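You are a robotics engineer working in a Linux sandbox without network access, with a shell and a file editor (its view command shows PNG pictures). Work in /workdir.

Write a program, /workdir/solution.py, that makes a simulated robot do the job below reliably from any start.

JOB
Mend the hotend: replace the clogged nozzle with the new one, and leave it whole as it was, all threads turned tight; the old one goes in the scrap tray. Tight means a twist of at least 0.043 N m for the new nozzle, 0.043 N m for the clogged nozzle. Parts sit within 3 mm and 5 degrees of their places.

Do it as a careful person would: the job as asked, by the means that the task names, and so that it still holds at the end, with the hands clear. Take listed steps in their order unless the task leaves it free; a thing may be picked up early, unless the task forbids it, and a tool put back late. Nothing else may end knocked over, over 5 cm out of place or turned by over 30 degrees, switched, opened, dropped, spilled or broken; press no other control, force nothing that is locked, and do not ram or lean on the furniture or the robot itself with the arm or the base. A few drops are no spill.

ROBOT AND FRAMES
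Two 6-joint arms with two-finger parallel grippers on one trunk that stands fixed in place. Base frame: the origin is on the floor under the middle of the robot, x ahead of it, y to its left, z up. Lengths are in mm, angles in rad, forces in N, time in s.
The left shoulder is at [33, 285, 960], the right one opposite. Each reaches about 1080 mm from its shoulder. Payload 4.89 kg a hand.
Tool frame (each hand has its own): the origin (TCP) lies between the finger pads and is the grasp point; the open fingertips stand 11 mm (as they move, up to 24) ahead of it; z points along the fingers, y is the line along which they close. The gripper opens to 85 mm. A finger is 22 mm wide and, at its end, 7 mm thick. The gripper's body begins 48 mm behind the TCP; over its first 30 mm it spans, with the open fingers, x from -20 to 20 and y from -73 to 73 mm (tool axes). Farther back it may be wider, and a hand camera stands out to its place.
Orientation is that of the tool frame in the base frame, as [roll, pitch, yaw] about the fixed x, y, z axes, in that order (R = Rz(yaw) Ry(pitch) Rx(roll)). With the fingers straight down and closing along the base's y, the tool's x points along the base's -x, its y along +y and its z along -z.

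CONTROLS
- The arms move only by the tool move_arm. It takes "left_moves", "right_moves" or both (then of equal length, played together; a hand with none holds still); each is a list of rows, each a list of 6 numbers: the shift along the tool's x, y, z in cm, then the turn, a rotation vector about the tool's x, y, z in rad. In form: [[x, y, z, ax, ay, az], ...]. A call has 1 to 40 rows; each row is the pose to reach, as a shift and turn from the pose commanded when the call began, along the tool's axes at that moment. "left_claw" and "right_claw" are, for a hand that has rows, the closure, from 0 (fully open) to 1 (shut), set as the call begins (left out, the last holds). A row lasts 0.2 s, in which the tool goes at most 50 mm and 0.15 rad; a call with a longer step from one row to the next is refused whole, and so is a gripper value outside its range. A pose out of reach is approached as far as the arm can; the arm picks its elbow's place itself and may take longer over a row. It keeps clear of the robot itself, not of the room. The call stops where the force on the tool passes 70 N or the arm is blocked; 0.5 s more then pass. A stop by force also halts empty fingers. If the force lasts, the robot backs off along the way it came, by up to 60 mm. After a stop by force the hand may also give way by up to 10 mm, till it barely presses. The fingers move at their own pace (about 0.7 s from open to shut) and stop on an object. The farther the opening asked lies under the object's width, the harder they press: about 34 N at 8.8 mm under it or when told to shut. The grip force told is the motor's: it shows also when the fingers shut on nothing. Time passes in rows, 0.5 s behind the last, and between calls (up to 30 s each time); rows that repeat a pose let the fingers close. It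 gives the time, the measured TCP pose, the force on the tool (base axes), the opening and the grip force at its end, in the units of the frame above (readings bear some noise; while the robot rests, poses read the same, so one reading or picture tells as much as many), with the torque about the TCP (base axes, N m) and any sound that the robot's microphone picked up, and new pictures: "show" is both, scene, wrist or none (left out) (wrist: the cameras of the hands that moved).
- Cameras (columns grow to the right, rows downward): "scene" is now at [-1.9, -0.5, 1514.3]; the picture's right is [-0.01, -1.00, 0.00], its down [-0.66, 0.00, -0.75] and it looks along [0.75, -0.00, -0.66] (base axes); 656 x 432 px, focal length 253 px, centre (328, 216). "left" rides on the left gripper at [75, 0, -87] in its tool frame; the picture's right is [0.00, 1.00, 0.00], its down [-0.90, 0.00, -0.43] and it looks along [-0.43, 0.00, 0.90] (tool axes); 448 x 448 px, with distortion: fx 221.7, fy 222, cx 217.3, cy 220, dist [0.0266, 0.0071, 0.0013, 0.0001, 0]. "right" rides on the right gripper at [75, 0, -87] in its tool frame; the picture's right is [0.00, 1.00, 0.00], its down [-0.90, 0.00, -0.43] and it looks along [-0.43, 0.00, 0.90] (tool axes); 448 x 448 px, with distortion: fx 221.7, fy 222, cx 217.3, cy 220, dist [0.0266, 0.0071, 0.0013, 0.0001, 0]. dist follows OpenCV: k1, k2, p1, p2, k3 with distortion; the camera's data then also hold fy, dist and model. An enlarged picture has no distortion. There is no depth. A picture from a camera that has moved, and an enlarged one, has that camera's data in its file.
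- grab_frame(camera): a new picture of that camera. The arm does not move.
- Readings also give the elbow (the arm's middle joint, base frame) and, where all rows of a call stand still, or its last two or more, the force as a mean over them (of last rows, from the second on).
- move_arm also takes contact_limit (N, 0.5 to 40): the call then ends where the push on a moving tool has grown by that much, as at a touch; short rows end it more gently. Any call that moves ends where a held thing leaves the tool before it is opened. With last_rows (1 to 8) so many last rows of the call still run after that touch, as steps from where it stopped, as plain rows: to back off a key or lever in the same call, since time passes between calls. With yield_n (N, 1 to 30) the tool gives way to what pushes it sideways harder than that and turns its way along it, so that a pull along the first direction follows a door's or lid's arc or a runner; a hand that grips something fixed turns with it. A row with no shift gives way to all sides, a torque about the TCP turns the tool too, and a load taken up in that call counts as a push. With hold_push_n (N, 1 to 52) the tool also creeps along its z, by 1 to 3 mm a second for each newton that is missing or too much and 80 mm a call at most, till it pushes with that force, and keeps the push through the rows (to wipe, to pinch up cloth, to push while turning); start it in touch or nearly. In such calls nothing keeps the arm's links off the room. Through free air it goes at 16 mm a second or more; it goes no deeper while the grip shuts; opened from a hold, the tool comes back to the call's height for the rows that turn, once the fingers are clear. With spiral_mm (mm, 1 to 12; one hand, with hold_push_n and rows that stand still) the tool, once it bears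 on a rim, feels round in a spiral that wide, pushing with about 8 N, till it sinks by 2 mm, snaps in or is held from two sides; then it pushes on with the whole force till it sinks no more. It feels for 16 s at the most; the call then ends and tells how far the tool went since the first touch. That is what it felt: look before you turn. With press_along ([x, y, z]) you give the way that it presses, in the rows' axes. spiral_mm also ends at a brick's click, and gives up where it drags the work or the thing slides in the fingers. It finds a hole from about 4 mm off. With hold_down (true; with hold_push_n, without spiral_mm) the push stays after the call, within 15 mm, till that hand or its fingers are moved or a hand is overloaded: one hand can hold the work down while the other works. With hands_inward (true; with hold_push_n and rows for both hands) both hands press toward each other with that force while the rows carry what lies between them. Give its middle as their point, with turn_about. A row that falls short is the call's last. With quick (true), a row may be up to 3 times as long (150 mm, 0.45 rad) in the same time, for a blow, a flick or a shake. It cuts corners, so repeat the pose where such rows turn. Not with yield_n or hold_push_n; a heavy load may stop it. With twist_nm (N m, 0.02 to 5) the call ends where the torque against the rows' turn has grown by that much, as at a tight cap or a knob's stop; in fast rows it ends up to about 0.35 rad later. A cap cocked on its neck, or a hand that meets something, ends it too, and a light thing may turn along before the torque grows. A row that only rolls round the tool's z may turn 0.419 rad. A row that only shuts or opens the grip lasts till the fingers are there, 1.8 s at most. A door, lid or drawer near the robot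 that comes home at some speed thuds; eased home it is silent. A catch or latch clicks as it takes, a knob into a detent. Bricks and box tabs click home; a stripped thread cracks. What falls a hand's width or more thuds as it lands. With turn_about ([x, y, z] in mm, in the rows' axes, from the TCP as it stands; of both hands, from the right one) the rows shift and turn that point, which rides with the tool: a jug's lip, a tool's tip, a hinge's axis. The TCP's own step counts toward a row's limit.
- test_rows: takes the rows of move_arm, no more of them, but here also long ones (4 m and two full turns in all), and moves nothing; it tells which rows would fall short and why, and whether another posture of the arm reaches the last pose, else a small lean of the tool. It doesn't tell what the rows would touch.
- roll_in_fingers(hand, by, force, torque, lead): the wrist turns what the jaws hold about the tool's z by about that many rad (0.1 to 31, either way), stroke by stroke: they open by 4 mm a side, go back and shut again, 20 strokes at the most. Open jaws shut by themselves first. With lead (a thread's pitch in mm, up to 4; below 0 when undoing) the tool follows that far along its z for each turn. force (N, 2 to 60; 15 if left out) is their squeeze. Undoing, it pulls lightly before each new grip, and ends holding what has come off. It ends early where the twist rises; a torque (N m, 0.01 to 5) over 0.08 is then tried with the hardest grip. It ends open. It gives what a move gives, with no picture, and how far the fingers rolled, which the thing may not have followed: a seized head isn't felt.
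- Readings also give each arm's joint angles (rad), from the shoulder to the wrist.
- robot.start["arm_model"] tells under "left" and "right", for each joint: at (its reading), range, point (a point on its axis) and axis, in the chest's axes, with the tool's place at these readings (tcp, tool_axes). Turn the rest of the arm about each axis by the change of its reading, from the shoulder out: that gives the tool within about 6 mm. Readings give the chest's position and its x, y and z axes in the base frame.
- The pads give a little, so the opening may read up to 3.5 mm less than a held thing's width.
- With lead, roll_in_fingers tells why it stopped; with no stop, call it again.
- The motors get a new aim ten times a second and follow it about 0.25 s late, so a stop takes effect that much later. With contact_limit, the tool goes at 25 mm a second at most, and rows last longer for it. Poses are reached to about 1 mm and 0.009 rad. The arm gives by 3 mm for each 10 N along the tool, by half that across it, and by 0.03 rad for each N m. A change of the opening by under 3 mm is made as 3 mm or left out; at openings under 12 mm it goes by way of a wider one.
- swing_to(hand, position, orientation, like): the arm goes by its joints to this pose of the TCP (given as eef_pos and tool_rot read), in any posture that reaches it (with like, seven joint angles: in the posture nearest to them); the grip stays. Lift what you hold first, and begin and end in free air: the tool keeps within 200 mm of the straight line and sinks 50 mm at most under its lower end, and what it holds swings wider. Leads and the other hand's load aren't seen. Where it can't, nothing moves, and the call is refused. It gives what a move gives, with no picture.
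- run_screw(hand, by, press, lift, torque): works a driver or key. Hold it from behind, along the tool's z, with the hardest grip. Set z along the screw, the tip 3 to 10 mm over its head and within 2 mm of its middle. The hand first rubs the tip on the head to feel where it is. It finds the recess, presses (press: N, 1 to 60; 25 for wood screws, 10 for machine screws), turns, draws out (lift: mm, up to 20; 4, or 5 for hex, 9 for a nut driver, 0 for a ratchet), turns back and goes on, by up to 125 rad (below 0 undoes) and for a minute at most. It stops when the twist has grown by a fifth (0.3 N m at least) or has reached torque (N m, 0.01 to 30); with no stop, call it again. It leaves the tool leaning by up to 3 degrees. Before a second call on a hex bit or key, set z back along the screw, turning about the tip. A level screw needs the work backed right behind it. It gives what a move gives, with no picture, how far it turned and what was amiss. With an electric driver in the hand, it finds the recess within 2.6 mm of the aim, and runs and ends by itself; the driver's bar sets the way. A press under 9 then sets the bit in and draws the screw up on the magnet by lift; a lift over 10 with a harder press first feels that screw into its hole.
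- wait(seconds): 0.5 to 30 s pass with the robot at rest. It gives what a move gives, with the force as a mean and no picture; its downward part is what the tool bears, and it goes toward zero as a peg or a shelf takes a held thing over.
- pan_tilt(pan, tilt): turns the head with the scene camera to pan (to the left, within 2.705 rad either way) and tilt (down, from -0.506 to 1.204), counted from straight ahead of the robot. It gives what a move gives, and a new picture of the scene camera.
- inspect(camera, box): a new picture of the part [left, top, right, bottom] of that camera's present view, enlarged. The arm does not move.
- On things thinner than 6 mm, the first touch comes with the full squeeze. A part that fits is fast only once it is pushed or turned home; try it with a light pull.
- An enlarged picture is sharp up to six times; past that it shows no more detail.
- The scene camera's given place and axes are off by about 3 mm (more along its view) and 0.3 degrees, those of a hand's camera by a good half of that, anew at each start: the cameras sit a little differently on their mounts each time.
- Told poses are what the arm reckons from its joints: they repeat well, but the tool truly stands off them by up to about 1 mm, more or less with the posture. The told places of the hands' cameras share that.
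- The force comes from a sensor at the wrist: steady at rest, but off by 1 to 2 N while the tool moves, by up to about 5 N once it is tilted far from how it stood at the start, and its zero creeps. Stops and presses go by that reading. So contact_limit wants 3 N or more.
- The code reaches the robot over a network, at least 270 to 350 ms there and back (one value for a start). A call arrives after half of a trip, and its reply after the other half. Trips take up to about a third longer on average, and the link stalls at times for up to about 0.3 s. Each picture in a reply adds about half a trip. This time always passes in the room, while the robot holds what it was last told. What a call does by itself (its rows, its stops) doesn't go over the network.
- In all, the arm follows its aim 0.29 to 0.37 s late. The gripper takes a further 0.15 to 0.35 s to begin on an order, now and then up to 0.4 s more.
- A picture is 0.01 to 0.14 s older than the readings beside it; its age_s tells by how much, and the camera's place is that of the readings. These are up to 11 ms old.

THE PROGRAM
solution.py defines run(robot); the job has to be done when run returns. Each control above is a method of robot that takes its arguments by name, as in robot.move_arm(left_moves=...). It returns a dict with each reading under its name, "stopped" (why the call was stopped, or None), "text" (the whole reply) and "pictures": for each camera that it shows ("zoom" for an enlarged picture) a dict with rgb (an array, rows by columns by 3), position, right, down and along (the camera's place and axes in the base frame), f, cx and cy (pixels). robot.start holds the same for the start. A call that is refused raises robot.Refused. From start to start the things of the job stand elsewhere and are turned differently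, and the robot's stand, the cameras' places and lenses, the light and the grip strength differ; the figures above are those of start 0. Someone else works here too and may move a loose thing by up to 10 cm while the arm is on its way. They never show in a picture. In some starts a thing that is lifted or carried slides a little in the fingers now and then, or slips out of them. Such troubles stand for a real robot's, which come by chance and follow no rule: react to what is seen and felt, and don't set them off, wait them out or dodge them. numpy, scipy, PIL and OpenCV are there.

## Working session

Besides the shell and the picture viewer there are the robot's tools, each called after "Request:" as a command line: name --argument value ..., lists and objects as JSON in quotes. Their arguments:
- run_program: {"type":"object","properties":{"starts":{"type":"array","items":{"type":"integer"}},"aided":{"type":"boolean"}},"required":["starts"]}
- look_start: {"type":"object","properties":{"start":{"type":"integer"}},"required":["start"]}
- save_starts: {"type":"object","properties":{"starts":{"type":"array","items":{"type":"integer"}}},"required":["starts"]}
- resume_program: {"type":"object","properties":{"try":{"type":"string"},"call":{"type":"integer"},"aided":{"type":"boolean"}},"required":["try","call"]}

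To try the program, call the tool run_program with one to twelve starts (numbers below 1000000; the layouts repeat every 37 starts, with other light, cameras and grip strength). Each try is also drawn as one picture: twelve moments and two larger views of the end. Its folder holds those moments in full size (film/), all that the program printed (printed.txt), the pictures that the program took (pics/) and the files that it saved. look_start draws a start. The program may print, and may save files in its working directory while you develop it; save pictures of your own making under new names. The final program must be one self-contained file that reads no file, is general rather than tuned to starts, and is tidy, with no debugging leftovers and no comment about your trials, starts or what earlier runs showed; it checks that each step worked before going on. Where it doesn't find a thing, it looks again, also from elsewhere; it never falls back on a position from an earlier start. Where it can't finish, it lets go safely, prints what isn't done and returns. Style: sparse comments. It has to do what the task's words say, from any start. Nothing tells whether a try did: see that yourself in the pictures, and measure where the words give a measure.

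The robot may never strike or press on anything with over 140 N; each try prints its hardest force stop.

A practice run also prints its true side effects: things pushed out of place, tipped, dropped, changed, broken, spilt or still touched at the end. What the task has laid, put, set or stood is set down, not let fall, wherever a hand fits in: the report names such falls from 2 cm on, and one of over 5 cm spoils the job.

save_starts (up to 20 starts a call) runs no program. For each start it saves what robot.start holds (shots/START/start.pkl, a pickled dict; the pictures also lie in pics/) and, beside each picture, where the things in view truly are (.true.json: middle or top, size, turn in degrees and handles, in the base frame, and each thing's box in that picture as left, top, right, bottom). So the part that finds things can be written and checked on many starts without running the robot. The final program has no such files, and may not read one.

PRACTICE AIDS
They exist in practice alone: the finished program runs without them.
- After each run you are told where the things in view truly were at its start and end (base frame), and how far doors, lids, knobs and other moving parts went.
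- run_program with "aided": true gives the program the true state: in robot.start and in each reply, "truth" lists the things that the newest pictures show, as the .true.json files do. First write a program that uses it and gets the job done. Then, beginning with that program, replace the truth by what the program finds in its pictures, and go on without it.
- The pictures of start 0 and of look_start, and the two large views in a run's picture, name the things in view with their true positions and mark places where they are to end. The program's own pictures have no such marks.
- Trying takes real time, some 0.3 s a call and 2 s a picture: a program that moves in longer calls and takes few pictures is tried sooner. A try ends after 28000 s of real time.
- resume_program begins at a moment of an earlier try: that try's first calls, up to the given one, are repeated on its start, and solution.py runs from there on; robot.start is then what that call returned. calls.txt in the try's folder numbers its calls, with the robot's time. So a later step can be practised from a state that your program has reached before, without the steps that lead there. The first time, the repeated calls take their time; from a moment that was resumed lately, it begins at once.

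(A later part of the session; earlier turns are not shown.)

```bash
cd /workdir; cat src/a_base.py src/b_see.py
```

```text
"""Replace the clogged nozzle of a hotend. Lengths in mm, angles in rad, base frame."""
import itertools
from collections import namedtuple
from operator import itemgetter

import cv2
import numpy as np
from scipy.ndimage import map_coordinates
from scipy.spatial.transform import Rotation

X, Y, UP = np.eye(3)
DEG = np.pi / 180
WIDEST = 85.3
first, second = itemgetter(0), itemgetter(1)


class Trouble(Exception):
    """A step did not work out; it may be tried again after a new look."""


# ---------------------------------------------------------------- geometry

def unit(v):
    return np.asarray(v, float) / np.linalg.norm(v)


def heading(angle):
    return np.array([np.cos(angle), np.sin(angle), 0.0])


def bearing(v):
    return np.arctan2(v[1], v[0])


def turn(axis, angle):
    x, y, z = unit(axis)
    k = np.array([[0, -z, y], [z, 0, -x], [-y, x, 0]])
    return np.eye(3) + np.sin(angle) * k + (1 - np.cos(angle)) * k @ k


def angle_between(a, b):
    return np.arccos(np.clip(((a * b).sum() - 1) / 2, -1, 1))


def pointing(way=0.0, tilt=0.0, roll=0.0):
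    """Tool axes: fingers down, tipped by tilt toward the heading way, camera trailing if not rolled."""
    return turn(UP, way) @ turn(Y, -tilt) @ np.diag([-1.0, 1.0, -1.0]) @ turn(UP, roll)


def box(x, y, z):
    return np.array(list(itertools.product(x, y, z)), float)


def lattice(x, y):
    return box(x, y, [0]).reshape(len(x), len(y), 3)


def prism(half_x, half_y, z, corner=0.0):
    outline = [(sx * (half_x - a), sy * (half_y - b)) for sx in (-1, 1) for sy in (-1, 1)
               for a, b in ((corner, 0), (0, corner))]
    return np.array([(x, y, h) for x, y in outline for h in z], float)


def lathe(*rings, n=20):
    """Corner points of a solid of revolution about z, from (z, radius) pairs."""
    a = np.arange(n) * 2 * np.pi / n
    return np.vstack([np.column_stack([r * np.cos(a), r * np.sin(a), np.full(n, z)]) for z, r in rings])


class Pose:
    def __init__(self, p, R):
        self.p, self.R = np.array(p, float), np.array(R, float)

    def __matmul__(self, other):
        if isinstance(other, Pose):
            return Pose(self.p + self.R @ other.p, self.R @ other.R)
        return np.asarray(other, float) @ self.R.T + self.p

    def __add__(self, shift):
        return Pose(self.p + shift, self.R)

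    def __sub__(self, shift):
        return Pose(self.p - shift, self.R)

    def inverse(self):
        return Pose(-self.R.T @ self.p, self.R.T)

    def apart(self, other):
        return np.linalg.norm(self.p - other.p), angle_between(self.R, other.R)

    def steps(self, goal, length, angle):
        """Even steps from here to the goal, no longer than length and angle."""
        spin = Rotation.from_matrix(self.R.T @ goal.R).as_rotvec()
        n = int(max(np.divide(self.apart(goal), (length, angle)))) + 1
        return [Pose(self.p + (goal.p - self.p) * k / n, self.R @ Rotation.from_rotvec(spin * k / n).as_matrix())
                for k in range(1, n + 1)]


class Boxes:
    """Oriented boxes, made from pairs of a pose and the (low, high) limits along its axes."""

    def __init__(self, *groups):
        poses = [pose for pose, limits in groups for _ in limits]
        limits = np.array([one for _, limits in groups for one in limits], float).reshape(-1, 3, 2)
        self.axes = np.array([pose.R for pose in poses]).reshape(-1, 3, 3)
        self.middle = np.array([pose @ one.mean(1) for pose, one in zip(poses, limits)]).reshape(-1, 3)
        self.half = (limits[..., 1] - limits[..., 0]) / 2

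    def __add__(self, other):
        both = Boxes()
        for name in ('axes', 'middle', 'half'):
            setattr(both, name, np.concatenate([getattr(self, name), getattr(other, name)]))
        return both

    def __getitem__(self, chosen):
        some = Boxes()
        some.axes, some.middle, some.half = self.axes[chosen], self.middle[chosen], self.half[chosen]
        return some

    def tops(self):
        return self.middle[:, 2] + (abs(self.axes[:, 2]) * self.half).sum(1)

    def distances(self, point):
        local = np.einsum('ni,nij->nj', point - self.middle, self.axes)
        return np.linalg.norm(np.maximum(abs(local) - self.half, 0), axis=1)

    def gaps(self, pose, limits):
        """By how much each of these boxes at least clears each of the boxes given in the pose's frame."""
        limits = np.array(limits, float)
        own = np.swapaxes(pose.R.T @ self.axes, 1, 2)
        ways = np.concatenate([own * 0 + np.eye(3), own, np.cross(np.eye(3)[:, None], own[:, None]).reshape(-1, 9, 3)], 1)
        ways /= np.linalg.norm(ways, axis=2, keepdims=True) + 1e-7
        apart = abs(ways @ (pose.inverse() @ self.middle)[..., None] - ways @ limits.mean(2).T)
        extent = abs(ways @ np.swapaxes(own, 1, 2)) @ self.half[..., None] + abs(ways) @ np.ptp(limits, axis=2).T / 2
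        return np.where(extent > 1e-3, apart - extent, -np.inf).max(1)

    def hide(self, eye, points):
        """Which of the points are hidden from the eye."""
        hidden = np.zeros(len(points), bool)
        for axes, middle, half in zip(self.axes, self.middle, self.half):
            way = (points - eye) @ axes
            cuts = (np.array([[-half], [half]]) - (eye - middle) @ axes) / np.where(abs(way) < 1e-9, 1e-9, way)
            enter, leave = cuts.min(0).max(1), cuts.max(0).min(1)
            hidden |= (enter < leave) & (enter < 1) & (leave > 0)
        return hidden


# ---------------------------------------------------------------- the robot

def fingertip(opening):
    """How far the fingertips stand ahead of the TCP."""
    return np.interp(opening, [13, 27, 43, 60, 75, WIDEST], [24, 23.5, 22.1, 19.2, 15, 11])


def hand_limits(opening):
    """The hand as boxes in the tool frame; the first four are the fingers' ends."""
    h, t = opening / 2, fingertip(opening)
    bulge = np.interp(opening, [0, WIDEST], [65, 76])
    one_side = [((-11, 11), (h, h + 7), (t - 38, t)),
                ((-9, 9), (h + 7, h + 13), (t - 45, t - 5)),
                ((-15, 15), (h, h + 28), (t - 60, t - 41)),
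                ((-21, 21), (h, (h + 28 + bulge) / 2), (-50, t - 51)),
                ((-22, 22), (0, bulge), (-95, -47))]
    sides = [(x, y if s > 0 else (-y[1], -y[0]), z) for x, y, z in one_side for s in (1, -1)]
    return sides + [((-41, 41), (-45, 45), (-200, -76)), ((38, 105), (-18, 18), (-128, -77)),
                    ((-55, 55), (-55, 55), (-290, -200))]


class Linkage:
    """Closed-form kinematics of one arm, elbow up."""

    def __init__(self, start, side):
        model = start['arm_model'][side]
        point, tcp = np.array(model['point'], float), np.array(model['tcp'], float)
        across, z = unit(model['axis'][1]), np.array(model['tool_axes'], float)[2]
        self.sign = 1.0 if side == 'left' else -1.0
        self.base = point[0] + start['chest position']
        self.upper, self.fore = (np.linalg.norm(np.cross(point[b] - point[a], across)) for a, b in ((1, 3), (3, 4)))
        self.offset = (point[6] - point[0]) @ across
        self.hand = (tcp - point[5]) @ z
        self.wrist = np.linalg.norm(tcp - z * self.hand - point[5])
        self.limits = np.delete(np.array(model['range'], float), 2, axis=0)

    def joints(self, pose, spare=0.12):
        """Joint angles for a tool pose, or None where a joint has less than spare left."""
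        x, z = pose.R[:, 0], pose.R[:, 2]
        w = pose.p - self.hand * z - self.base
        if np.hypot(w[0], w[1]) < 250:
            return None
        head = bearing(w) - np.arcsin(self.offset / np.hypot(w[0], w[1]))
        out, across = heading(head), heading(head + np.pi / 2)
        if abs(z @ across) > 0.95:
            return None
        link = unit(np.cross(z, across))
        end = w - self.wrist * link
        r, h = end @ out, end[2]
        c = (r * r + h * h - self.upper ** 2 - self.fore ** 2) / (2 * self.upper * self.fore)
        if abs(c) > 1:
            return None
        elbow = np.arccos(c)
        lift = np.arctan2(r, h) - np.arctan2(self.fore * np.sin(elbow), self.upper + self.fore * c)
        q = np.array([-self.sign * head, lift, elbow, lift + elbow + np.arctan2(link[2], link @ out),
                      np.pi / 2 + self.sign * np.arcsin(z @ across),
                      np.arctan2(self.sign * np.cross(link, x) @ z, -link @ x)])
        return q if np.all(q > self.limits[:, 0] + spare) and np.all(q < self.limits[:, 1] - spare) else None

    def pose(self, q):
        out, across = heading(-self.sign * q[0]), heading(-self.sign * q[0] + np.pi / 2)
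        upper, fore, link = (out * np.sin(a) + UP * np.cos(a)
                             for a in (q[1], q[1] + q[2], q[1] + q[2] - q[3] + np.pi / 2))
        z = np.cross(across, link) * np.sin(q[4]) - self.sign * across * np.cos(q[4])
        x = turn(z, -self.sign * q[5]) @ -link
        p = self.base + self.upper * upper + self.fore * fore + self.offset * across + self.wrist * link + self.hand * z
        return Pose(p, np.column_stack([x, np.cross(z, x), z]))


class Lens:
    def __init__(self, place, f, centre, size):
        self.place, self.f, self.centre, self.size = place, f, np.array(centre, float), np.array(size)

    @staticmethod
    def data(picture):
        place = Pose(picture['position'], np.column_stack([picture[k] for k in ('right', 'down', 'along')]))
        return place, picture['f'], (picture['cx'], picture['cy']), picture['rgb'].shape[1::-1]

    def project(self, points):
        c = (np.asarray(points, float) - self.place.p) @ self.place.R
        return c[..., :2] / np.maximum(c[..., 2:], 1.0) * self.f + self.centre

    def ground(self, pixels, z):
        """Where the rays of these pixels meet the level z."""
        d = (np.asarray(pixels, float) - self.centre) / self.f
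        rays = d @ self.place.R[:, :2].T + self.place.R[:, 2]
        return self.place.p + rays * (z - self.place.p[2]) / np.minimum(rays[..., 2:], -1e-3)

    def scale(self, point):
        """Pixels to the mm at a point."""
        return self.f / max((point - self.place.p) @ self.place.R[:, 2], 1.0)

    def window(self, point, radius):
        """The box, shaped like the picture, that shows a ball round the point."""
        half = self.size / self.size.min() * np.clip(radius * self.scale(point), self.size.min() / 12, self.size.min() / 2)
        middle = np.clip(self.project(point), half, self.size - half)
        return [int(round(v)) for v in (*(middle - half), *(middle + half))]


class Hand:
    def __init__(self, robot, side):
        self.robot, self.side = robot, side
        self.linkage = Linkage(robot.start, side)
        self.read(robot.start)
        place, *self.optics = Lens.data(robot.start['pictures'][side])
        self.mount = self.pose.inverse() @ place
        self.mount_error = np.zeros(3)
        self.load = None

    def read(self, reply):
        side = self.side
        self.pose = Pose(reply[side + '_eef_pos'], Rotation.from_euler('xyz', reply[side + '_tool_rot']).as_matrix())
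        self.q = np.delete(reply[side + '_joint angles'], 2)
        self.opening = reply[side + '_opening']
        self.squeeze = reply[side + '_grasp_force']
        self.torque = np.array(reply[side + '_torque'])
        self.stopped, self.text = reply['stopped'] or '', reply['text']

    def follow(self, poses, opening=None, **options):
        """Pass through the poses, one a row. Tells why the arm stopped early, if it did."""
        if opening is not None:
            options[self.side + '_claw'] = float(np.clip(1 - opening / WIDEST, 0, 1))
        for i in range(0, len(poses), 40):
            steps = [self.pose.inverse() @ pose for pose in poses[i:i + 40]]
            options[self.side + '_moves'] = [[*map(float, s.p / 10), *map(float, Rotation.from_matrix(s.R).as_rotvec())]
                                             for s in steps]
            self.read(self.robot.move_arm(**options))
            if self.stopped:
                break
        return self.stopped

    def line(self, goal, step=20.0, **options):
        return self.follow(self.pose.steps(goal, step, 0.1), **options)

    def settle(self, goal):
        for _ in range(2):
            distance, angle = self.pose.apart(goal)
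            if distance < 0.9 and angle < 0.012:
                break
            self.follow(self.pose.steps(goal, 4, 0.03) + [goal], contact_limit=8)

    def touch(self, shift, limit=3.0, step=1.5):
        """Move slowly until something is felt. Tells whether it was."""
        return 'force' in self.line(self.pose + shift, step=step, contact_limit=limit)

    def grip(self, opening):
        self.follow([self.pose] * 3, opening=opening)
        return self.opening

    def holds(self):
        return self.opening > 2.5 and self.squeeze > 1

    def roll(self, **options):
        """Turn what the fingers hold until something ends it. Tells what did."""
        for _ in range(3):
            self.read(self.robot.roll_in_fingers(hand=self.side, **options))
            if self.stopped:
                break
        return self.stopped

    def limits(self, opening=None):
        return hand_limits(opening or self.opening) + ([self.load.limits] if self.load else [])

    def boxes(self):
        """The gripper, without its camera and the wrist."""
        return Boxes((self.pose, hand_limits(self.opening)[:11]))

    def picture(self, point, radius):
        window = Lens(self.pose @ self.mount, *self.optics).window(point, radius)
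        view = View(self.robot.inspect(camera=self.side, box=window)['pictures']['zoom'])
        view.place = view.place + self.pose.R @ self.mount_error
        view.screens = self.boxes()
        return view
# ---------------------------------------------------------------- pictures

def ramp(value, low, high):
    return np.clip((value - low) / (high - low), 0, 1)


def sample(image, pixels, outside=0.0):
    return map_coordinates(image, np.moveaxis(pixels, -1, 0)[::-1], order=1, cval=outside)


class View(Lens):
    """A picture, sorted into colours."""

    def __init__(self, picture):
        super().__init__(*Lens.data(picture))
        self.screens = Boxes()
        rgb = cv2.GaussianBlur(picture['rgb'].astype(np.float32), (0, 0), 0.8)
        self.planes = np.moveaxis(rgb + 10, -1, 0).copy()
        u, v = np.log(self.planes[::2] / self.planes[1])
        greenish = (abs(u + v + 0.37) < 0.12) & (abs(v - u + 0.22) < 0.25) & (rgb[..., 1] > 60)
        cast = np.median(np.append((v - u + 0.17)[greenish], np.zeros(3000))) / 2
        u, v = u + cast, v - cast
        red, teal = ramp(u + v, 0.3, 0.7), ramp(v - u, 0.0, 0.14) * ramp(-u, 0.1, 0.2)
        brass = ramp(-v, 0.42, 0.65) * (1 - red)
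        light = self.planes.max(0)
        around = cv2.morphologyEx(light, cv2.MORPH_CLOSE, self.square(18))
        dark = ramp(around / light, 1.35, 1.8) * ramp(-light, -75, -55) * (1 - red)
        table = ramp(-u - v, 0.17, 0.27) * ramp(v - u, -0.5, -0.38) * (1 - teal) * ramp(rgb[..., 1], 25, 35)
        self.masks = dict(red=red, teal=teal, brass=brass, dark=dark, table=table, orange=brass * ramp(u, 0.3, 0.5),
                          steel=(1 - table) * (1 - teal) * (1 - brass) * ramp(-u - v, -0.9, -0.7))

    def square(self, width):
        """A kernel that covers about that width on the table."""
        side = 2 * int(np.clip(width / 2 * self.scale(self.ground(self.size / 2, TABLE_HEIGHT)), 1, 70)) + 1
        return np.ones((side, side), np.uint8)

    def shows(self, points):
        pixels = self.project(points)
        inside = np.all((pixels > 2) & (pixels < self.size - 3), axis=-1)
        return inside & ((points - self.place.p) @ self.place.R[:, 2] > 20) & ~self.screens.hide(self.place.p, points)

    def colour(self, name, points):
        """How much the points have that colour; NaN for those out of sight."""
        flat = points.reshape(-1, 3)
        return np.where(self.shows(flat), sample(self.masks[name], self.project(flat)), np.nan).reshape(points.shape[:-1])

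    def blobs(self, name):
        """Middle and area of each patch of a colour, both with and without its thin parts."""
        mask = (self.masks[name] > 0.5).astype(np.uint8)
        for patches in (mask, cv2.morphologyEx(mask, cv2.MORPH_OPEN, self.square(4.5))):
            _, _, stats, middles = cv2.connectedComponentsWithStats(patches)
            yield from zip(middles[1:], stats[1:, cv2.CC_STAT_AREA])

    def bare(self, points):
        """Which of the points lie in front of the open table top."""
        _, labels, stats, _ = cv2.connectedComponentsWithStats(cv2.erode((self.masks['table'] > 0.5).astype(np.uint8), None))
        large = (stats[:, cv2.CC_STAT_AREA] > labels.size / 200) & (np.arange(len(stats)) > 0)
        return sample(cv2.dilate(large[labels].astype(np.float32), None), self.project(points)) > 0.5

    def outline(self, corners, count):
        """Points round the silhouette of a convex solid, and the outward normals there in the picture."""
        pixels = self.project(corners)
        ring = cv2.convexHull(pixels.astype(np.float32), returnPoints=False)[:, 0]
        after = np.roll(ring, -1)
        side = pixels[after] - pixels[ring]
        length = np.hypot(*side.T) + 1e-9
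        normals = side[:, ::-1] * [1, -1] / length[:, None]
        ends = np.cumsum(length)
        along = (np.arange(count) + 0.5) / count * ends[-1]
        i = np.searchsorted(ends, along)
        rest = ((ends[i] - along) / length[i])[:, None]
        return corners[ring[i]] * rest + corners[after[i]] * (1 - rest), normals[i], (pixels[ring], normals)

    def edges(self, model, pose, span):
        """For points of the model's outline: the point, the nearest edge within span, its normal and strength."""
        scale = self.scale(pose.p)
        offsets = np.linspace(-1, 1, 21) * max(span * scale, 3.0)
        outlines = [self.outline(pose @ corners, 60) for corners, _ in model]
        found = []
        for k, ((points, normals, _), (_, name)) in enumerate(zip(outlines, model)):
            pixels, keep = self.project(points), self.shows(points)
            for _, _, (ring, outward) in outlines[:k] + outlines[k + 1:]:
                keep &= ((pixels[:, None] - ring) * outward).sum(-1).max(1) > 0.3 * scale
            probes = pixels[:, None] + normals[:, None] * offsets[:, None]
            gap = normals[:, None] * max(offsets[1] - offsets[0], 1.2)
            if name:
                drop = sample(self.masks[name], probes - gap) - sample(self.masks[name], probes + gap)
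            else:
                inner, outer = (np.array([sample(plane, probes + g) for plane in self.planes]) for g in (-gap, gap))
                drop = np.linalg.norm(inner - outer, axis=0)
                drop = drop / (drop + 0.15 * inner.mean((0, 2))[:, None] + 1)
            best = np.argmax(drop * (1 - 0.4 * (offsets / offsets[-1]) ** 2), axis=1)
            near = np.maximum(drop, 1e-3) ** 3 * (abs(np.arange(21) - best[:, None]) <= 3)
            shift = near @ offsets / near.sum(1)
            strength = ramp(drop[np.arange(len(best)), best], 0.1, 0.35)
            found.append(np.column_stack([pose.inverse() @ points, pixels + normals * shift[:, None], normals, strength])[keep])
        return np.split(np.vstack(found), [3, 5, 7], axis=1)


def fit(views, model, place, start, spread, span=4.0):
    """Move a model, a list of convex solids with their colours, until its outline lies on edges.

    place turns the parameters into a pose; spread is how far each may be from start.
    Gives the parameters and the share of the outline in sight that has found its edge.
    """
    start, spread = np.array(start, float), np.array(spread, float)
    x = start.copy()
    for span in np.geomspace(span, 0.7, 6):
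        matches = [view.edges(model, place(x), span) for view in views]
        strength = np.concatenate([m[3][:, 0] for m in matches])
        if len(strength) < 12:
            return start, 0.0
        grain = np.concatenate([np.full(len(m[0]), 0.2 + 0.7 / view.scale(place(x).p)) for view, m in zip(views, matches)])

        def misfit(x):
            pose = place(x)
            return np.concatenate([((view.project(pose @ local) - edge) * normal).sum(1) / view.scale(pose.p)
                                   for view, (local, edge, normal, _) in zip(views, matches)])

        for _ in range(3):
            error = misfit(x)
            slopes = np.column_stack([(misfit(x + d) - error) * 1e3 for d in np.diag(spread) * 1e-3])
            weight = strength / (1 + (error / np.maximum(grain, span / 3)) ** 2) / grain ** 2 / 4
            x -= spread * np.linalg.solve(slopes.T * weight @ slopes + np.eye(len(x)),
                                          slopes.T * weight @ error + (x - start) / spread)
    return x, float(np.mean(strength * (abs(misfit(x)) < 1.5 * grain)))
```

```bash
cd /workdir; cat src/c_things.py src/d_plan.py
```

```text
# ---------------------------------------------------------------- the things

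TABLE_HEIGHT = 740.0
PLATE_TOP, BLOCK_TOP, SOCK_SEAT = 5.0, 70.0, 71.25
COLLAR_RADIUS, COLLAR_HALF, TUBE_END, TIP_END = 6.5, 4.3, 26.5, -11.1
TRAY_FLOOR, TRAY_RIM = 4.0, 22.0

# The sock's frame: its middle, y along its longer side, z toward its closed top.
SOCK_SIZE = np.array([23.0, 27.0, 20.5])
SOCK = [(np.vstack([prism(11.5, 13.5, (-10.25, 9.25), 1.7), prism(10.5, 12.5, (10.25,), 1)]), 'orange')]
SOCK_HOLE = [(lathe((10.25, 3.7)), None)]
SOCK_LIMITS = [np.outer(SOCK_SIZE / 2, (-1, 1))]
SOCK_RESTS = [np.eye(3), *[turn(Y, -np.pi / 2) @ turn(UP, k * np.pi / 2) for k in range(4)], turn(Y, np.pi)]

# The hotend's frame: on the table under the nozzle, x toward the wire.
STAND = [(prism(33, 41, (0, PLATE_TOP), 3), 'teal')]
DRESSED = STAND + [(SOCK[0][0] + UP * SOCK_SEAT, 'orange')]
COLUMN = [(lathe((29, 10.3), (57, 10.3)), 'red'), (prism(9, 11, (59, BLOCK_TOP)), None)]
HOTEND_LIMITS = [((-33, 33), (-41, 41), (0, PLATE_TOP)), ((-16, 16), (-15, 15), (0, 27)), ((-11, 11), (-20, 20), (0, 27)),
                 ((-14, 14), (-18, 18), (0, 27)), ((-11, 11), (-11, 11), (27, BLOCK_TOP)),
                 ((9, 23), (-2, 2), (0, BLOCK_TOP - 3))]
SEATED_LIMITS = [((-6.5, 6.5), (-6.5, 6.5), (BLOCK_TOP, 90))]

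# A nozzle's frame: the middle of the knurled collar, z toward the tube.
COLLAR, TIP = lathe((-COLLAR_HALF, 6.35), (COLLAR_HALF, 6.35)), lathe((-COLLAR_HALF, 3.2), (-7.3, 3.2), (TIP_END, 0.6))
THREAD, TUBE = lathe((COLLAR_HALF, 2.7), (12.6, 2.7)), lathe((12.6, 1.95), (TUBE_END, 1.95))
NOZZLES = dict(new=[(COLLAR, 'red'), (TIP, 'brass'), (THREAD, 'brass'), (TUBE, None)],
               clogged=[(COLLAR, 'dark'), (TIP, 'dark'), (THREAD, 'dark'), (TUBE, None)])
NOZZLE_LIMITS = (-6.5, 6.5), (-6.5, 6.5), (TIP_END, TUBE_END)

# The tray's frame: on the table under its middle, x along its longer side.
TRAY = [(prism(55, 42.5, (TRAY_RIM - 3, TRAY_RIM), 6), 'steel')]
TRAY_LIMITS = [((-55, 55), (-43, 43), (0, TRAY_FLOOR))] + [
    (x, y, (0, TRAY_RIM)) for x, y in (((-57, -49), (-44, 44)), ((49, 57), (-44, 44)), ((-57, 57), (-44, -37)), ((-57, 57), (37, 44)))]


def pads(opening):
    """The inner parts of the finger pads, with their rounded ends."""
    tip, arc = fingertip(opening), np.linspace(0, np.pi / 2, 6)
    side = [(s * (6 + 5 * np.cos(a)), tip - 5 + 5 * np.sin(a)) for s in (-1, 1) for a in arc] + [(-11, tip - 36), (11, tip - 36)]
    return [(np.array([(x, s * (opening / 2 + y), z) for x, z in side for y in (0.3, 20)]), None) for s in (1, -1)]


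def upright(x):
    return Pose(x[:3], turn(UP, x[3]))


def lying(x):
    """A nozzle's pose from its place, the heading of its tube and its pitch; y is level."""
    return Pose(x[:3], turn(UP, x[3]) @ turn(Y, np.pi / 2 - x[4]))


def nudged(pose):
    """Poses round a given one, by a shift and a turn about the base's axes."""
    return lambda x: Pose(pose.p + x[:3], Rotation.from_rotvec(x[3:]).as_matrix() @ pose.R)


def refine(views, model, pose, shift, spin, span=4.0):
    """Fit a model near a pose; shift and spin tell how far off it may be, along and about the base's axes."""
    spread = np.maximum([*np.broadcast_to(shift, 3), *np.broadcast_to(spin, 3)], 1e-4)
    x, share = fit(views, model, nudged(pose), np.zeros(6), spread, span)
    return nudged(pose)(x), share


def mean_colour(view, name, points, unseen):
    return np.nan_to_num(view.colour(name, points), nan=unseen).mean(-1)


def spun(points, angles):
    return np.array([points @ turn(UP, angle).T for angle in angles])


def find_hotend(view):
    """An orange sock over a teal stand."""
    stand = np.array([(x, y, PLATE_TOP) for x in (-26, -10) for y in (-30, 30)] + [(-26, 0, PLATE_TOP)])
    around = np.array([heading(a) * 75 for a in np.arange(12) * np.pi / 6])
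    best = None, 0.8
    for middle, area in view.blobs('orange'):
        foot = view.ground(middle, TABLE_HEIGHT + SOCK_SEAT) * [1, 1, 0] + UP * TABLE_HEIGHT
        if 300 < area / view.scale(foot) ** 2 < 1600:
            score = mean_colour(view, 'teal', foot + stand, 0) + min(mean_colour(view, 'table', foot + around, 0), 0.4)
            best = max(best, (Pose(foot, np.eye(3)), score), key=lambda pair: pair[1])
    return best[0]


def find_tray(views, middle, reach):
    """The place of the tray within reach of middle, a point on the table, or None."""
    cell = 3.0
    ticks = np.arange(-reach - 75, reach + 76, cell)
    grid = middle + UP * (TRAY_RIM - 4) + lattice(ticks, ticks)
    seen = np.array([view.colour('steel', grid) for view in views])
    steel = (np.nansum(seen - 0.5, 0) / np.maximum(np.isfinite(seen).sum(0), 1)).astype(np.float32)
    patch = lattice(*[np.arange(-75, 76, cell)] * 2)
    best = None, 0.6
    for angle in np.arange(0, np.pi, 5 * DEG):
        outside = (abs(patch @ turn(UP, angle)) - [55, 42.5, np.inf]).max(-1)
        inner, ring = outside < -2, (outside > 3) & (outside < 14)
        score = cv2.matchTemplate(steel, (inner / inner.sum() - ring / ring.sum()).astype(np.float32), cv2.TM_CCORR)
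        i, j = np.unravel_index(score.argmax(), score.shape)
        if score[i, j] > best[1]:
            best = upright([*(middle + [i * cell - reach, j * cell - reach, 0]), angle]), score[i, j]
    return best[0] and refine(views, TRAY, best[0], (3, 3, 0), (0, 0, 0.06), 5)[0]


def nozzle_candidates(view, kind, table):
    """Patches that look like a lying nozzle, as pairs of a score and a pose."""
    colour, metal = (name for _, name in NOZZLES[kind][:2])
    angles = np.arange(0, 2 * np.pi, 10 * DEG)
    collar, beside, thread, tip, tube = (spun(points, angles) for points in (
        box((-3, 0, 3), (-4.5, 0, 4.5), [0]), np.vstack([box((-3, 3), (-11, 11), [0]), box((-9, 9), (-7, 7), [0])]),
        box((7, 9, 11), (-1, 1), [0]), box((-6.5, -8), [0], [0]), box((15, 19, 23), [0], [0])))
    found = []
    for middle, area in view.blobs(colour):
        point = view.ground(middle, table + COLLAR_RADIUS)
        if not 35 < area / view.scale(point) ** 2 < 330:
            continue
        points = point + box((-2, 0, 2), (-2, 0, 2), [0])[:, None, None]
        score = (mean_colour(view, colour, points + collar, 0.3) - mean_colour(view, colour, points + beside, 0.3)
                 + 0.5 * mean_colour(view, metal, points + thread, 0.3) + 0.3 * mean_colour(view, 'steel', points + tube, 0.3)
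                 + 0.3 * mean_colour(view, metal, points + tip, 0.3))
        i, j = np.unravel_index(score.argmax(), score.shape)
        found.append((score[i, j], lying([*points[i, 0, 0], angles[j], 0])))
    return [pair for pair in found if pair[0] > 1.0]


def fit_nozzle(views, kind, guess, floor):
    """The pose of a nozzle that lies near the guess, either way round, and how well it fits."""
    way = bearing(guess.R[:, 2])
    fits = [fit(views, NOZZLES[kind], lying, [*guess.p[:2], floor + COLLAR_RADIUS, way + flip, 0], [5, 5, 0.7, 0.3, 0.06])
            for flip in (0, np.pi)]
    x, share = max(fits, key=lambda pair: pair[1])
    return lying(x), share


def resting_sock(rest):
    """The pose of the sock that rests on the origin with these axes."""
    return Pose(UP * (abs(rest[2]) @ SOCK_SIZE) / 2, rest)


def fit_sock(views, point, floor):
    """How well the sock's outline fits near a point, on whichever side it rests, and that pose."""
    fits = []
    for rest, yaw in itertools.product(map(resting_sock, SOCK_RESTS[:3]), np.arange(4) * np.pi / 4):
        x, share = fit(views, SOCK, lambda x: upright(x) @ rest, [*point[:2], floor, yaw], [5, 5, 0.5, 0.5], 5)
        fits.append((share, upright(x) @ rest))
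    share, pose = max(fits, key=first)
    return (share, pose) if share > 0.75 else refine(views, SOCK, pose, 2, 0.15)[::-1]


def sock_candidates(view, floor):
    """Orange patches of the sock's size and shape, as pairs of how well it fits and its pose."""
    points = []
    for middle, area in view.blobs('orange'):
        point = view.ground(middle, floor + 11)
        if 300 < area / view.scale(point) ** 2 < 1400 and all(np.linalg.norm(point - other) > 4 for other in points):
            points.append(point)
    return [pair for pair in (fit_sock([view], point, floor) for point in points) if pair[0] > 0.45]


def hole_seen(view, sock):
    """How much of the hole in the sock's top a picture shows where this pose has it."""
    facing = unit(view.place.p - sock.p) @ sock.R[:, 2] > 0.25
    return refine([view], SOCK_HOLE, sock, 1, 0, 1.5)[1] if facing else 0.0


# ---------------------------------------------------------------- planning

Load = namedtuple('Load', 'name pose limits rests release')
Load.__doc__ = """A held thing: its pose and box in the tool frame, the tool poses that set it down on the origin,
and the opening that frees it."""

Pinch = namedtuple('Pinch', 'place yaw shift opening tilt roll')
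Pinch.__doc__ = """A way to take a lying nozzle: where along it, turned by how much from square across it,
with the pads how far off centre and how wide apart, the hand leaning about their line of closing."""

# Leaning by 45 degrees, a quarter turn of the hand stands the nozzle on its tube.
FOR_INSERTION = [Pinch(0, 0, 0, opening, 45 * DEG, np.pi) for opening in (27, 21)]
BY_COLLAR = [(0, 0, 0, 27), (0, 0, 0, 20), (0, 0, -6, 20), (0, 0, 6, 20)]
BY_TUBE = [(20, 0, 0, 18), (20, 0, 6, 12)]
BY_ENDS = [((TIP_END + TUBE_END) / 2, 90, shift, 46) for shift in (0, -6, 6)]
ASLANT = [(0, yaw, shift, opening) for yaw in (25, -25, 45, -45) for shift, opening in ((-5, 26), (0, 32))]
FOR_CARRYING = [Pinch(place, yaw * DEG, shift, opening, tilt * DEG, roll)
                for place, yaw, shift, opening in BY_COLLAR + BY_TUBE + BY_ENDS + ASLANT
                for tilt in (0, 15, -15, 30, -30, 45, -45, 55, -55) for roll in (0, np.pi)]


def pinch_pose(pinch, nozzle, floor):
    """The tool pose for a pinch, the pads 1 mm over the floor; None if they would not catch the right part."""
    middle, way = nozzle @ (UP * pinch.place), bearing(nozzle.R[:, 2]) + pinch.yaw
    R, tip = pointing(way, pinch.tilt, pinch.roll), fingertip(0)
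    tool = Pose([*middle[:2], floor + 1 + 11 * abs(R[2, 0]) + tip * abs(R[2, 2])], R)

    def between_pads(tool, points):
        local = tool.inverse() @ points
        return (abs(local[:, 0]) < 11) & (local[:, 2] < tip)

    run = np.arange(-45, 45, 0.25)
    caught = run[between_pads(tool, middle + run[:, None] * heading(way))]
    if len(caught) == 0 or np.ptp(caught) < 2 * abs(pinch.shift) + 7:
        return None
    tool = tool + heading(way) * (pinch.shift - caught.mean())
    if pinch.opening < 19 and between_pads(tool, nozzle @ box(np.arange(-7, 8), [0], [COLLAR_HALF + 2])).any():
        return None
    return tool


def bounds(points):
    return np.column_stack([points.min(0), points.max(0)])


def sock_grips(sock):
    """Ways to take a resting sock, as a tool pose, the width taken and the pose to set it down with.

    Those come first that set it down the nearest to upright, by a quarter turn of a leaning hand if need be.
    """
    grips = []
    for axis in (1, 0, 2):
        if abs(sock.R[2, axis]) > 0.5:
            continue
        for (tilt, roll, depth), side in itertools.product(
                ((0, 0, 16), (55, np.pi, 24.5), (45, np.pi, 24.5), (35, 0, 24.5), (20, 0, 20), (20, np.pi, 20)), (-1, 1)):
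            R = pointing(bearing(sock.R[:, axis]) + side * np.pi / 2, tilt * DEG, roll)
            tool = Pose(sock.p - R[:, 2] * depth, R)
            rests = [resting_sock(rest) @ sock.inverse() @ tool for rest in SOCK_RESTS]
            k = next(k for k, rest in enumerate(rests) if rest.R[2, 2] < -0.5)
            grips.append((-round(SOCK_RESTS[k][2, 2]), tool, SOCK_SIZE[axis], rests[k]))
    return [grip[1:] for grip in sorted(grips, key=first)]


def clearance(obstacles, pose, limits, floor=-np.inf):
    """The least gap of a hand to the obstacles; its fingers and load may reach down to the floor."""
    near = obstacles[obstacles.distances(pose @ [0, 0, -110]) < 250]
    gaps = near.gaps(pose, limits)
    gaps[np.ix_(near.tops() < floor + 0.5, [0, 1, 2, 3, *range(13, len(limits))])] = np.inf
    return gaps.min(initial=60)


def workable(hand, obstacles, pose, opening, floor, margin, rise=40):
    """Whether the hand can come straight down to the pose."""
    return (all(hand.linkage.joints(pose + UP * z) is not None for z in (0, rise))
            and all(clearance(obstacles, pose + UP * z, hand.limits(opening), floor) > margin for z in (0, rise / 2, rise)))


def route(hand, obstacles, goal, opening):
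    """Rows that take the hand to the goal, rising and drawing back as far as the obstacles call for; or None."""
    linkage, start, end = hand.linkage, hand.pose, hand.linkage.joints(goal, 0.05)
    if end is None:
        return None
    limits = hand.limits(max(opening, hand.opening))
    at_start, at_goal = (min(clearance(obstacles, pose, limits), 25) for pose in (start, goal))
    direct = [start] + [linkage.pose(hand.q + (end - hand.q) * s) for s in np.linspace(0, 1, 17)[1:-1]] + [goal]
    for height, back in sorted(itertools.product((0, 110, 150, 200, 270), (0, 70, 150)), key=sum):
        keys = [pose + UP * max(TABLE_HEIGHT + height - pose.p[2], 0) - heading(bearing(pose.p - linkage.base)) * back
                for pose in direct]
        fine = [pose for a, b in zip([start] + keys, keys + [goal]) for pose in a.steps(b, 6, 0.02)]
        rows, q = [start], hand.q
        for pose in fine:
            gone, left = np.dot(pose.apart(start), (1, 100)), np.dot(pose.apart(goal), (1, 100))
            if max(np.divide(pose.apart(rows[-1]), (np.clip(min(gone, left) / 2, 8, 36), 0.1))) < 1:
                continue
            q, before = linkage.joints(pose, 0.0), q
            wanted = min(20, 0.8 * at_start - 1 + gone / 8, 0.8 * at_goal - 1 + left / 8)
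            if q is None or abs(q - before).max() > 0.6 or clearance(obstacles, pose, limits) < wanted:
                break
            rows.append(pose)
        else:
            return rows[1:] + [goal, goal]
    return None


class Bench:
    """What is known of the table top."""

    def __init__(self, hotend):
        self.hotend, self.sock, self.tray = hotend, hotend + UP * SOCK_SEAT, None
        self.seated = True
        self.clutter = Boxes()
        self.cells, self.room = np.empty((0, 3)), np.empty(0)

    @property
    def level(self):
        return self.hotend.p[2]

    @property
    def seat(self):
        return self.hotend + UP * SOCK_SEAT

    def things(self, without=''):
        groups = dict(hotend=(self.hotend, HOTEND_LIMITS), sock=(self.sock, SOCK_LIMITS), tray=(self.tray, TRAY_LIMITS),
                      nozzle=(self.seated and self.hotend, SEATED_LIMITS))
        return Boxes(*[group for name, group in groups.items() if group[0] and name not in without])

    def obstacles(self, without='', clear_of=()):
        """Everything on the table, and the table; low clutter at the points clear_of is the thing to be taken."""
        clutter = self.clutter
        for point in clear_of:
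            clutter = clutter[(clutter.distances(point) > 14) | (clutter.tops() > self.level + 35)]
        table = Boxes((Pose(self.hotend.p, np.eye(3)), [((-300, 600), (-900, 500), (-60, 0))]))
        return self.things(without) + clutter + table

    def in_tray(self, point):
        return bool(self.tray) and all(abs((self.tray.inverse() @ point)[:2]) < (52, 40))

    def floor(self, point):
        """The height of what a thing at that point lies on."""
        things = self.things('sock nozzle')
        low = things[things.tops() < self.level + 8]
        return low.tops()[low.distances([*point[:2], self.level + 1]) < 3].max(initial=self.level)

    def carve(self, views):
        """Map the room on the table, and box in whatever else hides the table top from all the views."""
        cell, heights = 7.0, np.array([4, 9, 15, 22, 30, 38, 47, 58, 72, 90, 120, 170, 300])
        grid = self.hotend.p + lattice(np.arange(-330, 400, cell), np.arange(-305, 330, cell))
        _, labels = cv2.connectedComponents(np.any([view.bare(grid) for view in views], axis=0).astype(np.uint8))
        bare = labels == np.bincount(labels.ravel(), minlength=2)[1:].argmax() + 1
        shown = np.any([np.isfinite(view.colour('table', grid)) for view in views], axis=0)
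        things = self.things()
        known = np.array([things.distances(point + UP).min() < 10 for point in grid[~bare]])
        taken = shown & ~bare & cv2.erode(np.maximum.accumulate(bare, 0).astype(np.uint8), None, iterations=2).astype(bool)
        taken[~bare] &= ~known
        edge = taken & (cv2.distanceTransform(taken.astype(np.uint8), cv2.DIST_L1, 3) < 4)
        above = grid[edge][:, None] + heights[:, None] * UP
        clear = np.any([view.bare(above) for view in views], axis=0) | (heights == heights[-1])
        self.clutter = Boxes(*[(Pose(point, np.eye(3)), [((-5, 5), (-5, 5), (0, height))])
                               for point, height in zip(grid[edge], heights[clear.argmax(1)])])
        room = cv2.distanceTransform(np.pad(bare, 1).astype(np.uint8), cv2.DIST_L2, 5)[1:-1, 1:-1] * cell
        self.cells, self.room = grid[::3, ::3].reshape(-1, 3), room[::3, ::3].ravel()

    def spots(self, near, shun=()):
        """Free places on the table, the better first: roomy, near a point and far from the points to shun."""
        things = self.things()
        cells, room = self.cells[self.room > 30], self.room[self.room > 30]
        room = np.minimum(room, [things.distances(cell + UP).min() for cell in cells])
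        cost = np.linalg.norm(cells - near, axis=1) - 4 * np.minimum(room, 70)
        for point in shun:
            cost += 3 * np.maximum(130 - np.linalg.norm(cells - point, axis=1), 0)
        return [cells[i] for i in np.argsort(cost) if room[i] > 30][:12]
```

```bash
cd /workdir; cat src/e_job.py | sed -n 1,340p
```

```text
# ---------------------------------------------------------------- the job

PARKED = dict(left=Pose((480, 450, 1020), pointing()), right=Pose((480, -570, 1020), pointing()))
COLLAR_HOLD = 3.7
TIGHT = 0.043



class Job:
    def __init__(self, robot):
        self.robot = robot
        self.left, self.right = self.hands = Hand(robot, 'left'), Hand(robot, 'right')
        self.bench = None
        self.scene_error = np.zeros(3)
        self.views = []
        self.loose = dict(new=None, clogged=None)

    # Moving

    def other(self, hand):
        return self.left if hand is self.right else self.right

    def obstacles(self, hand, **options):
        other = self.other(hand)
        room = self.bench.obstacles(**options) if self.bench else Boxes()
        return room + Boxes((other.pose, other.limits()))

    def move(self, hand, rows, opening=None, **options):
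        if hand.follow(rows, opening, **options):
            raise Trouble(f'the {hand.side} arm stopped: {hand.stopped}')
        if hand.load and not hand.holds():
            raise Trouble(f'the {hand.side} hand has lost what it held')

    def shift(self, hand, shift, step=6.0):
        self.move(hand, hand.pose.steps(hand.pose + shift, step, 0.1))

    def travel(self, hand, goal, opening=None):
        rows = route(hand, self.obstacles(hand), goal, opening or hand.opening)
        if rows is None:
            raise Trouble(f'no free way for the {hand.side} arm')
        self.move(hand, rows, opening)

    def park(self, hand):
        if hand.pose.apart(PARKED[hand.side])[0] > 10:
            self.travel(hand, PARKED[hand.side])

    def approach(self, hand, goal):
        """Go the last, short way to a pose, stopping at anything that is met."""
        self.move(hand, hand.pose.steps(goal, 4, 0.03) + [goal], contact_limit=7)
        hand.settle(goal)

    def lower(self, hand, goal, slack):
        """Come straight down until something bears, no more than slack over the goal."""
        self.approach(hand, goal + UP * (slack + 3))
        for _ in range(2):
            if hand.touch(goal.p - UP * 7 - hand.pose.p) and hand.pose.p[2] < goal.p[2] + slack:
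                return
        raise Trouble('nothing bears where it should')

    def let_go(self, hand):
        """Open the fingers. Gives the pose of what they held."""
        load, hand.load = hand.load, None
        self.move(hand, [hand.pose + UP * 0.5] * 4, load.release)
        return hand.pose @ load.pose

    def note(self, name, pose):
        if name == 'sock':
            self.bench.sock = pose
        else:
            self.loose[name] = pose

    def holder(self, name):
        return next((hand for hand in self.hands if hand.load and hand.load.name == name), None)

    # Looking

    def picture(self, hand, point, radius, without=''):
        view = hand.picture(point, radius)
        view.screens += self.bench.things(without)
        return view

    def face(self, hand, point, distance, along=-UP, without=''):
        """Bring the hand's camera to see a point from about that distance and direction."""
        obstacles, things = self.obstacles(hand), self.bench.things(without)
        out, options = bearing(point - hand.linkage.base), []
        for way, tilt, roll in box(range(-60, 61, 20), range(0, 61, 12), range(-160, 161, 20)) * DEG:
            R = pointing(out + way, tilt, roll)
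            miss = np.linalg.norm(R @ hand.mount.R[:, 2] - unit(along))
            pose = Pose(point - R @ (hand.mount @ (UP * distance)), R)
            if miss < 0.8 and (q := hand.linkage.joints(pose)) is not None:
                options.append((miss + 0.08 * abs(q - hand.q).max(), pose))
        for farther, (_, pose) in itertools.product((0, 40, 100), sorted(options, key=first)[:150]):
            pose = pose - pose.R @ hand.mount.R[:, 2] * farther
            seen = not things.hide(pose @ hand.mount.p, point + box((-5, 5), (-5, 5), [2])).any()
            if seen and clearance(obstacles, pose, hand.limits()) > 22 and (rows := route(hand, obstacles, pose, hand.opening)):
                return self.move(hand, rows)
        raise Trouble('there is no place to look from')

    def scene(self, picture):
        view = View(picture)
        view.place = view.place + self.scene_error
        return view

    def scene_views(self):
        wide = self.scene(self.robot.grab_frame(camera='scene')['pictures']['scene'])
        window = wide.window(self.bench.hotend.p + X * 20, 200)
        return [wide, self.scene(self.robot.inspect(camera='scene', box=window)['pictures']['zoom'])]

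    def overview(self, hand):
        middle = self.bench.hotend.p + (30, 40 * hand.linkage.sign, 0)
        self.face(hand, middle, 370, (0.15, -0.5 * hand.linkage.sign, -1), 'hotend sock nozzle tray')
        return hand.picture(middle, 330)

    def calibrate(self, hand):
        """Find where the hand's camera truly sits, from the sight of its own open fingers."""
        views = [hand.picture(hand.pose @ (4, side * 44, 3), 18) for side in (1, -1)]
        for view in views:
            view.screens = Boxes((hand.pose, [((-30, 30), y, (-60, 30)) for y in ((50, 80), (-80, -50))]))
        x, share = fit(views, pads(hand.opening), lambda x: hand.pose @ Pose(x, np.eye(3)), (0, 0, 0), (3, 3, 3), 5)
        if share < 0.8:
            return False
        hand.mount_error = hand.mount_error - x
        return True

    def chart(self, views):
        bench = self.bench
        bench.tray = None
        for view in views:
            view.screens += bench.things()
        bench.tray = find_tray(views[1:], bench.hotend.p + X * 50, 270)
        for view in views:
            view.screens += bench.things('hotend sock nozzle')
        bench.carve(views)
        self.views = views[1:]

    def survey(self):
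        """Look over the whole table afresh."""
        for hand in self.hands:
            self.park(hand)
        views = self.scene_views() + [self.overview(self.left)]
        self.park(self.left)
        self.chart(views + [self.overview(self.right)])

    def upright_over(self, point, yaw):
        """The right hand pointing down at a point, turned by yaw or half a turn more."""
        poses = [Pose(point, pointing(yaw + half)) for half in (0, np.pi)]
        options = [(abs(q[5]), pose) for pose in poses if (q := self.right.linkage.joints(pose)) is not None]
        if not options:
            raise Trouble('it is out of reach')
        return min(options, key=first)[1]

    def find_bench(self):
        for hand in self.hands:
            self.travel(hand, PARKED[hand.side], WIDEST)
        for pan, tilt in ((0, 0.74), (-0.5, 0.74), (0.5, 0.74), (0, 0.95), (0, 0.55)):
            wide = View(self.robot.pan_tilt(pan=pan, tilt=tilt)['pictures']['scene'])
            if hotend := find_hotend(wide):
                break
        else:
            raise Trouble('the hotend is not in sight')
        sight = hotend.p - wide.place.p
        self.robot.pan_tilt(pan=float(bearing(sight)), tilt=float(np.arctan2(-sight[2], np.hypot(*sight[:2]))))
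        self.bench, self.scene_error = Bench(hotend), np.zeros(3)
        bench, views = self.bench, self.scene_views()
        seen, _ = refine(views[1:], DRESSED, find_hotend(views[1]) or hotend, (10, 10, 0), (0, 0, 0.3), 8)
        bench.hotend, bench.sock = seen, seen + UP * SOCK_SEAT
        bench.carve(views)
        overviews = []
        for hand in self.hands:
            view, before = self.overview(hand), hand.mount_error
            view_tool = hand.pose
            if not self.calibrate(hand):
                self.face(hand, bench.spots(seen.p)[0], 240)
                if not self.calibrate(hand):
                    raise Trouble(f'the {hand.side} camera does not show the fingers')
            view.place = view.place + view_tool.R @ (hand.mount_error - before)
            overviews.append(view)
            if hand is self.left:
                self.park(hand)
        bench.carve(views + overviews)
        nearer, _ = refine(overviews[-1:], DRESSED, seen, (10, 10, 1), (0, 0, 0.3), 10)
        bench.sock = self.measure_sock(nearer + UP * SOCK_SEAT)
        bench.hotend = bench.sock - UP * SOCK_SEAT
        self.scene_error = bench.hotend.p - seen.p
        for view in views:
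            view.place = view.place + self.scene_error
        self.chart(views + overviews)

    def measure_sock(self, sock):
        """Place the sock on the hotend from close by, from three sides so that the camera's errors cancel."""
        hand, views = self.right, []
        for yaw in (2.1, -2.1, 0):
            out = bearing(sock.p - hand.linkage.base) if yaw else 0
            self.travel(hand, Pose(sock.p + UP * 58, pointing(out + yaw)), WIDEST)
            views.append(hand.picture(sock.p, 32))
            sock, share = refine(views, SOCK, sock, 5, (0, 0, 0.2), 5)
        if share < 0.5:
            raise Trouble('the sock on the hotend is not made out')
        return sock

    def hand_for(self, point):
        hand = self.left if np.linalg.norm((point - self.right.linkage.base)[:2]) > 1000 else self.right
        self.park(self.other(hand))
        return hand

    def sightings(self, last, candidates):
        """Where a loose thing may lie: where it was last, then wherever wider looks show its like."""
        hotend = self.bench.hotend.p
        if last:
            yield last
        around = [hotend + heading(angle) * 110 for angle in (np.pi, 1, -1)]
        for point in ([last.p] if last else []) + [None] + around:
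            if point is None:
                self.survey()
                views = self.views
            else:
                hand = self.hand_for(point)
                self.face(hand, point, 300, (0.1, 0, -1), 'hotend sock nozzle tray')
                views = [self.picture(hand, point, 220, 'sock')]
            tried = []
            for _, guess in sorted((pair for view in views for pair in candidates(view)), key=first, reverse=True):
                fresh = all(guess.apart(other)[0] > 30 for other in tried)
                if fresh and len(tried) < 3 and np.linalg.norm(guess.p - hotend) < 420:
                    tried.append(guess)
                    yield guess

    def nozzle_near(self, hand, kind, guess, radius):
        bench, view = self.bench, self.picture(hand, guess @ (UP * 6), radius)
        found = sorted(nozzle_candidates(view, kind, bench.floor(guess.p)), key=first, reverse=True)
        for pose in [pose for _, pose in found[:4]] + [guess]:
            pose, _ = fit_nozzle([view], kind, pose, bench.floor(pose.p))
            pose, share = fit_nozzle([view], kind, pose, bench.floor(pose.p))
            if share > 0.65:
                self.loose[kind] = pose
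                return pose
        return None

    def spot_nozzle(self, kind):
        for guess in self.sightings(self.loose[kind], lambda view: nozzle_candidates(view, kind, self.bench.level)):
            hand = self.hand_for(guess.p)
            self.face(hand, guess.p, 220)
            if nozzle := self.nozzle_near(hand, kind, guess, 45):
                return nozzle
        raise Trouble(f'the {kind} nozzle is not to be found')

    def sock_on_hotend(self):
        """Bring the right hand over the hotend. Gives the pose of the sock there, or None."""
        hand, seat = self.right, self.bench.seat
        self.travel(hand, self.upright_over(seat.p + UP * 66, bearing(seat.R[:, 0])), 45)
        view = hand.picture(seat.p + UP * 4, 35)
        pose, share = max((refine([view], SOCK, seat + UP * z, (1, 1, 4), 0.1) for z in (0, 5, 10)), key=second)
        return None if share < 0.6 else seat if pose.apart(seat)[0] < 3 else pose

    def tumbled_sock(self, sock):
        """How the sock lies, from two looks that show all its sides; with no hole in sight it is upside down."""
        hand, views = self.right, []
        edge = bearing(sock.R[:, np.argmin(abs(sock.R[2]))])
        for yaw in (45 * DEG, 225 * DEG):
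            self.face(hand, sock.p, 190, heading(edge + yaw) - UP, 'sock')
            views.append(self.picture(hand, sock.p, 28, 'sock'))
        _, sock = fit_sock(views, sock.p, self.bench.floor(sock.p))
        poses = [Pose(sock.p, sock.R @ turn(Y, k * np.pi / 2)) for k in range(4)]
        return max(poses, key=lambda pose: 0.45 if pose.R[2, 2] < -0.5 else max(hole_seen(view, pose) for view in views))

    def spot_sock(self):
        bench, hand = self.bench, self.right
        if np.linalg.norm((bench.sock.p - bench.hotend.p)[:2]) < 40 and (sock := self.sock_on_hotend()):
            return sock
        for guess in self.sightings(bench.sock, lambda view: sock_candidates(view, bench.level)):
            self.face(hand, guess.p, 180, without='sock')
            view = self.picture(hand, guess.p, 40, 'sock')
            share, sock = max(sock_candidates(view, bench.floor(guess.p)), key=first, default=(0, None))
            if share > 0.6:
                bench.sock = sock
                return sock if sock.R[2, 2] > 0.9 and hole_seen(view, sock) > 0.6 else self.tumbled_sock(sock)
        raise Trouble('the sock is not to be found')

    def spot_tray(self, hand):
        bench = self.bench
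        for _ in range(4):
            if not bench.tray:
                self.survey()
                continue
            last = bench.tray
            self.face(hand, last.p + UP * TRAY_RIM, 280, without='tray')
            bench.tray = find_tray([self.picture(hand, last.p, 190, 'tray')], last.p, 120)
            if bench.tray and bench.tray.apart(last)[0] < 30:
                return
        raise Trouble('the scrap tray is not to be found')

    # Taking and putting down

    def carry(self, hand, places, accept=lambda place: True):
        """Bring the load over the first of the places that the hand can serve. Gives the pose to set it down with."""
        obstacles, load = self.obstacles(hand), hand.load
        for margin, place, rest in itertools.product((10, 4), places, load.rests):
            goal = place @ rest
            if (workable(hand, obstacles, goal, load.release, place.p[2], margin) and accept(place)
                    and (rows := route(hand, obstacles, goal + UP * 35, hand.opening))):
                self.move(hand, rows)
                return goal
        return None

    def set_down(self, hand, goal):
        if not goal:
            raise Trouble('there is no place to put it down')
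        self.lower(hand, goal, 10)
        self.note(hand.load.name, self.let_go(hand))
        self.shift(hand, UP * 45)

    def find_pinch(self, hand, nozzle, choices):
        """The first of the pinches that the hand has room for, and the height on which the pads come down; or None."""
        floor, plate = self.bench.floor(nozzle.p), self.bench.level + PLATE_TOP
        obstacles = self.obstacles(hand, clear_of=nozzle @ box([0], [0], (-6, 6, 20)))
        for margin, level in ((6, floor), (3, floor), (6, plate), (3, plate), (1.2, floor), (1.2, plate)):
            for pinch in choices:
                pose = pinch_pose(pinch, nozzle, level)
                if pose and workable(hand, obstacles, pose, pinch.opening, level, margin):
                    return pinch, level
        return None

    def pinch(self, hand, kind, nozzle, pinch, floor):
        """Take a lying nozzle. Gives its pose in the tool frame, or None if it was not there any more."""
        self.park(self.other(hand))
        self.travel(hand, pinch_pose(pinch, nozzle, floor) + UP * 38, max(pinch.opening, 40))
        hidden = self.bench.things().hide(hand.pose @ hand.mount.p, nozzle @ box([0], [0], (-6, 0, 6))).any()
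        seen = nozzle if hidden else self.nozzle_near(hand, kind, nozzle, 32)
        if not seen or seen.apart(nozzle)[0] > 5 or seen.apart(nozzle)[1] > 0.2:
            return None
        goal = pinch_pose(pinch, seen, floor) or pinch_pose(pinch, nozzle, floor)
        hand.grip(pinch.opening)
        self.lower(hand, goal - UP, 4.5)
        hand.line(hand.pose + UP)
        hand.grip(0)
        if not hand.holds():
            raise Trouble(f'the {kind} nozzle was not taken')
        held = hand.pose.inverse() @ seen
        rest = Pose([*seen.p[:2], min(floor, self.bench.floor(seen.p))], turn(UP, bearing(seen.R[:, 2]))).inverse() @ hand.pose
        hand.load = Load(kind, held, bounds(held @ box(*NOZZLE_LIMITS)), [rest], pinch.opening)
        self.shift(hand, UP * 40)
```

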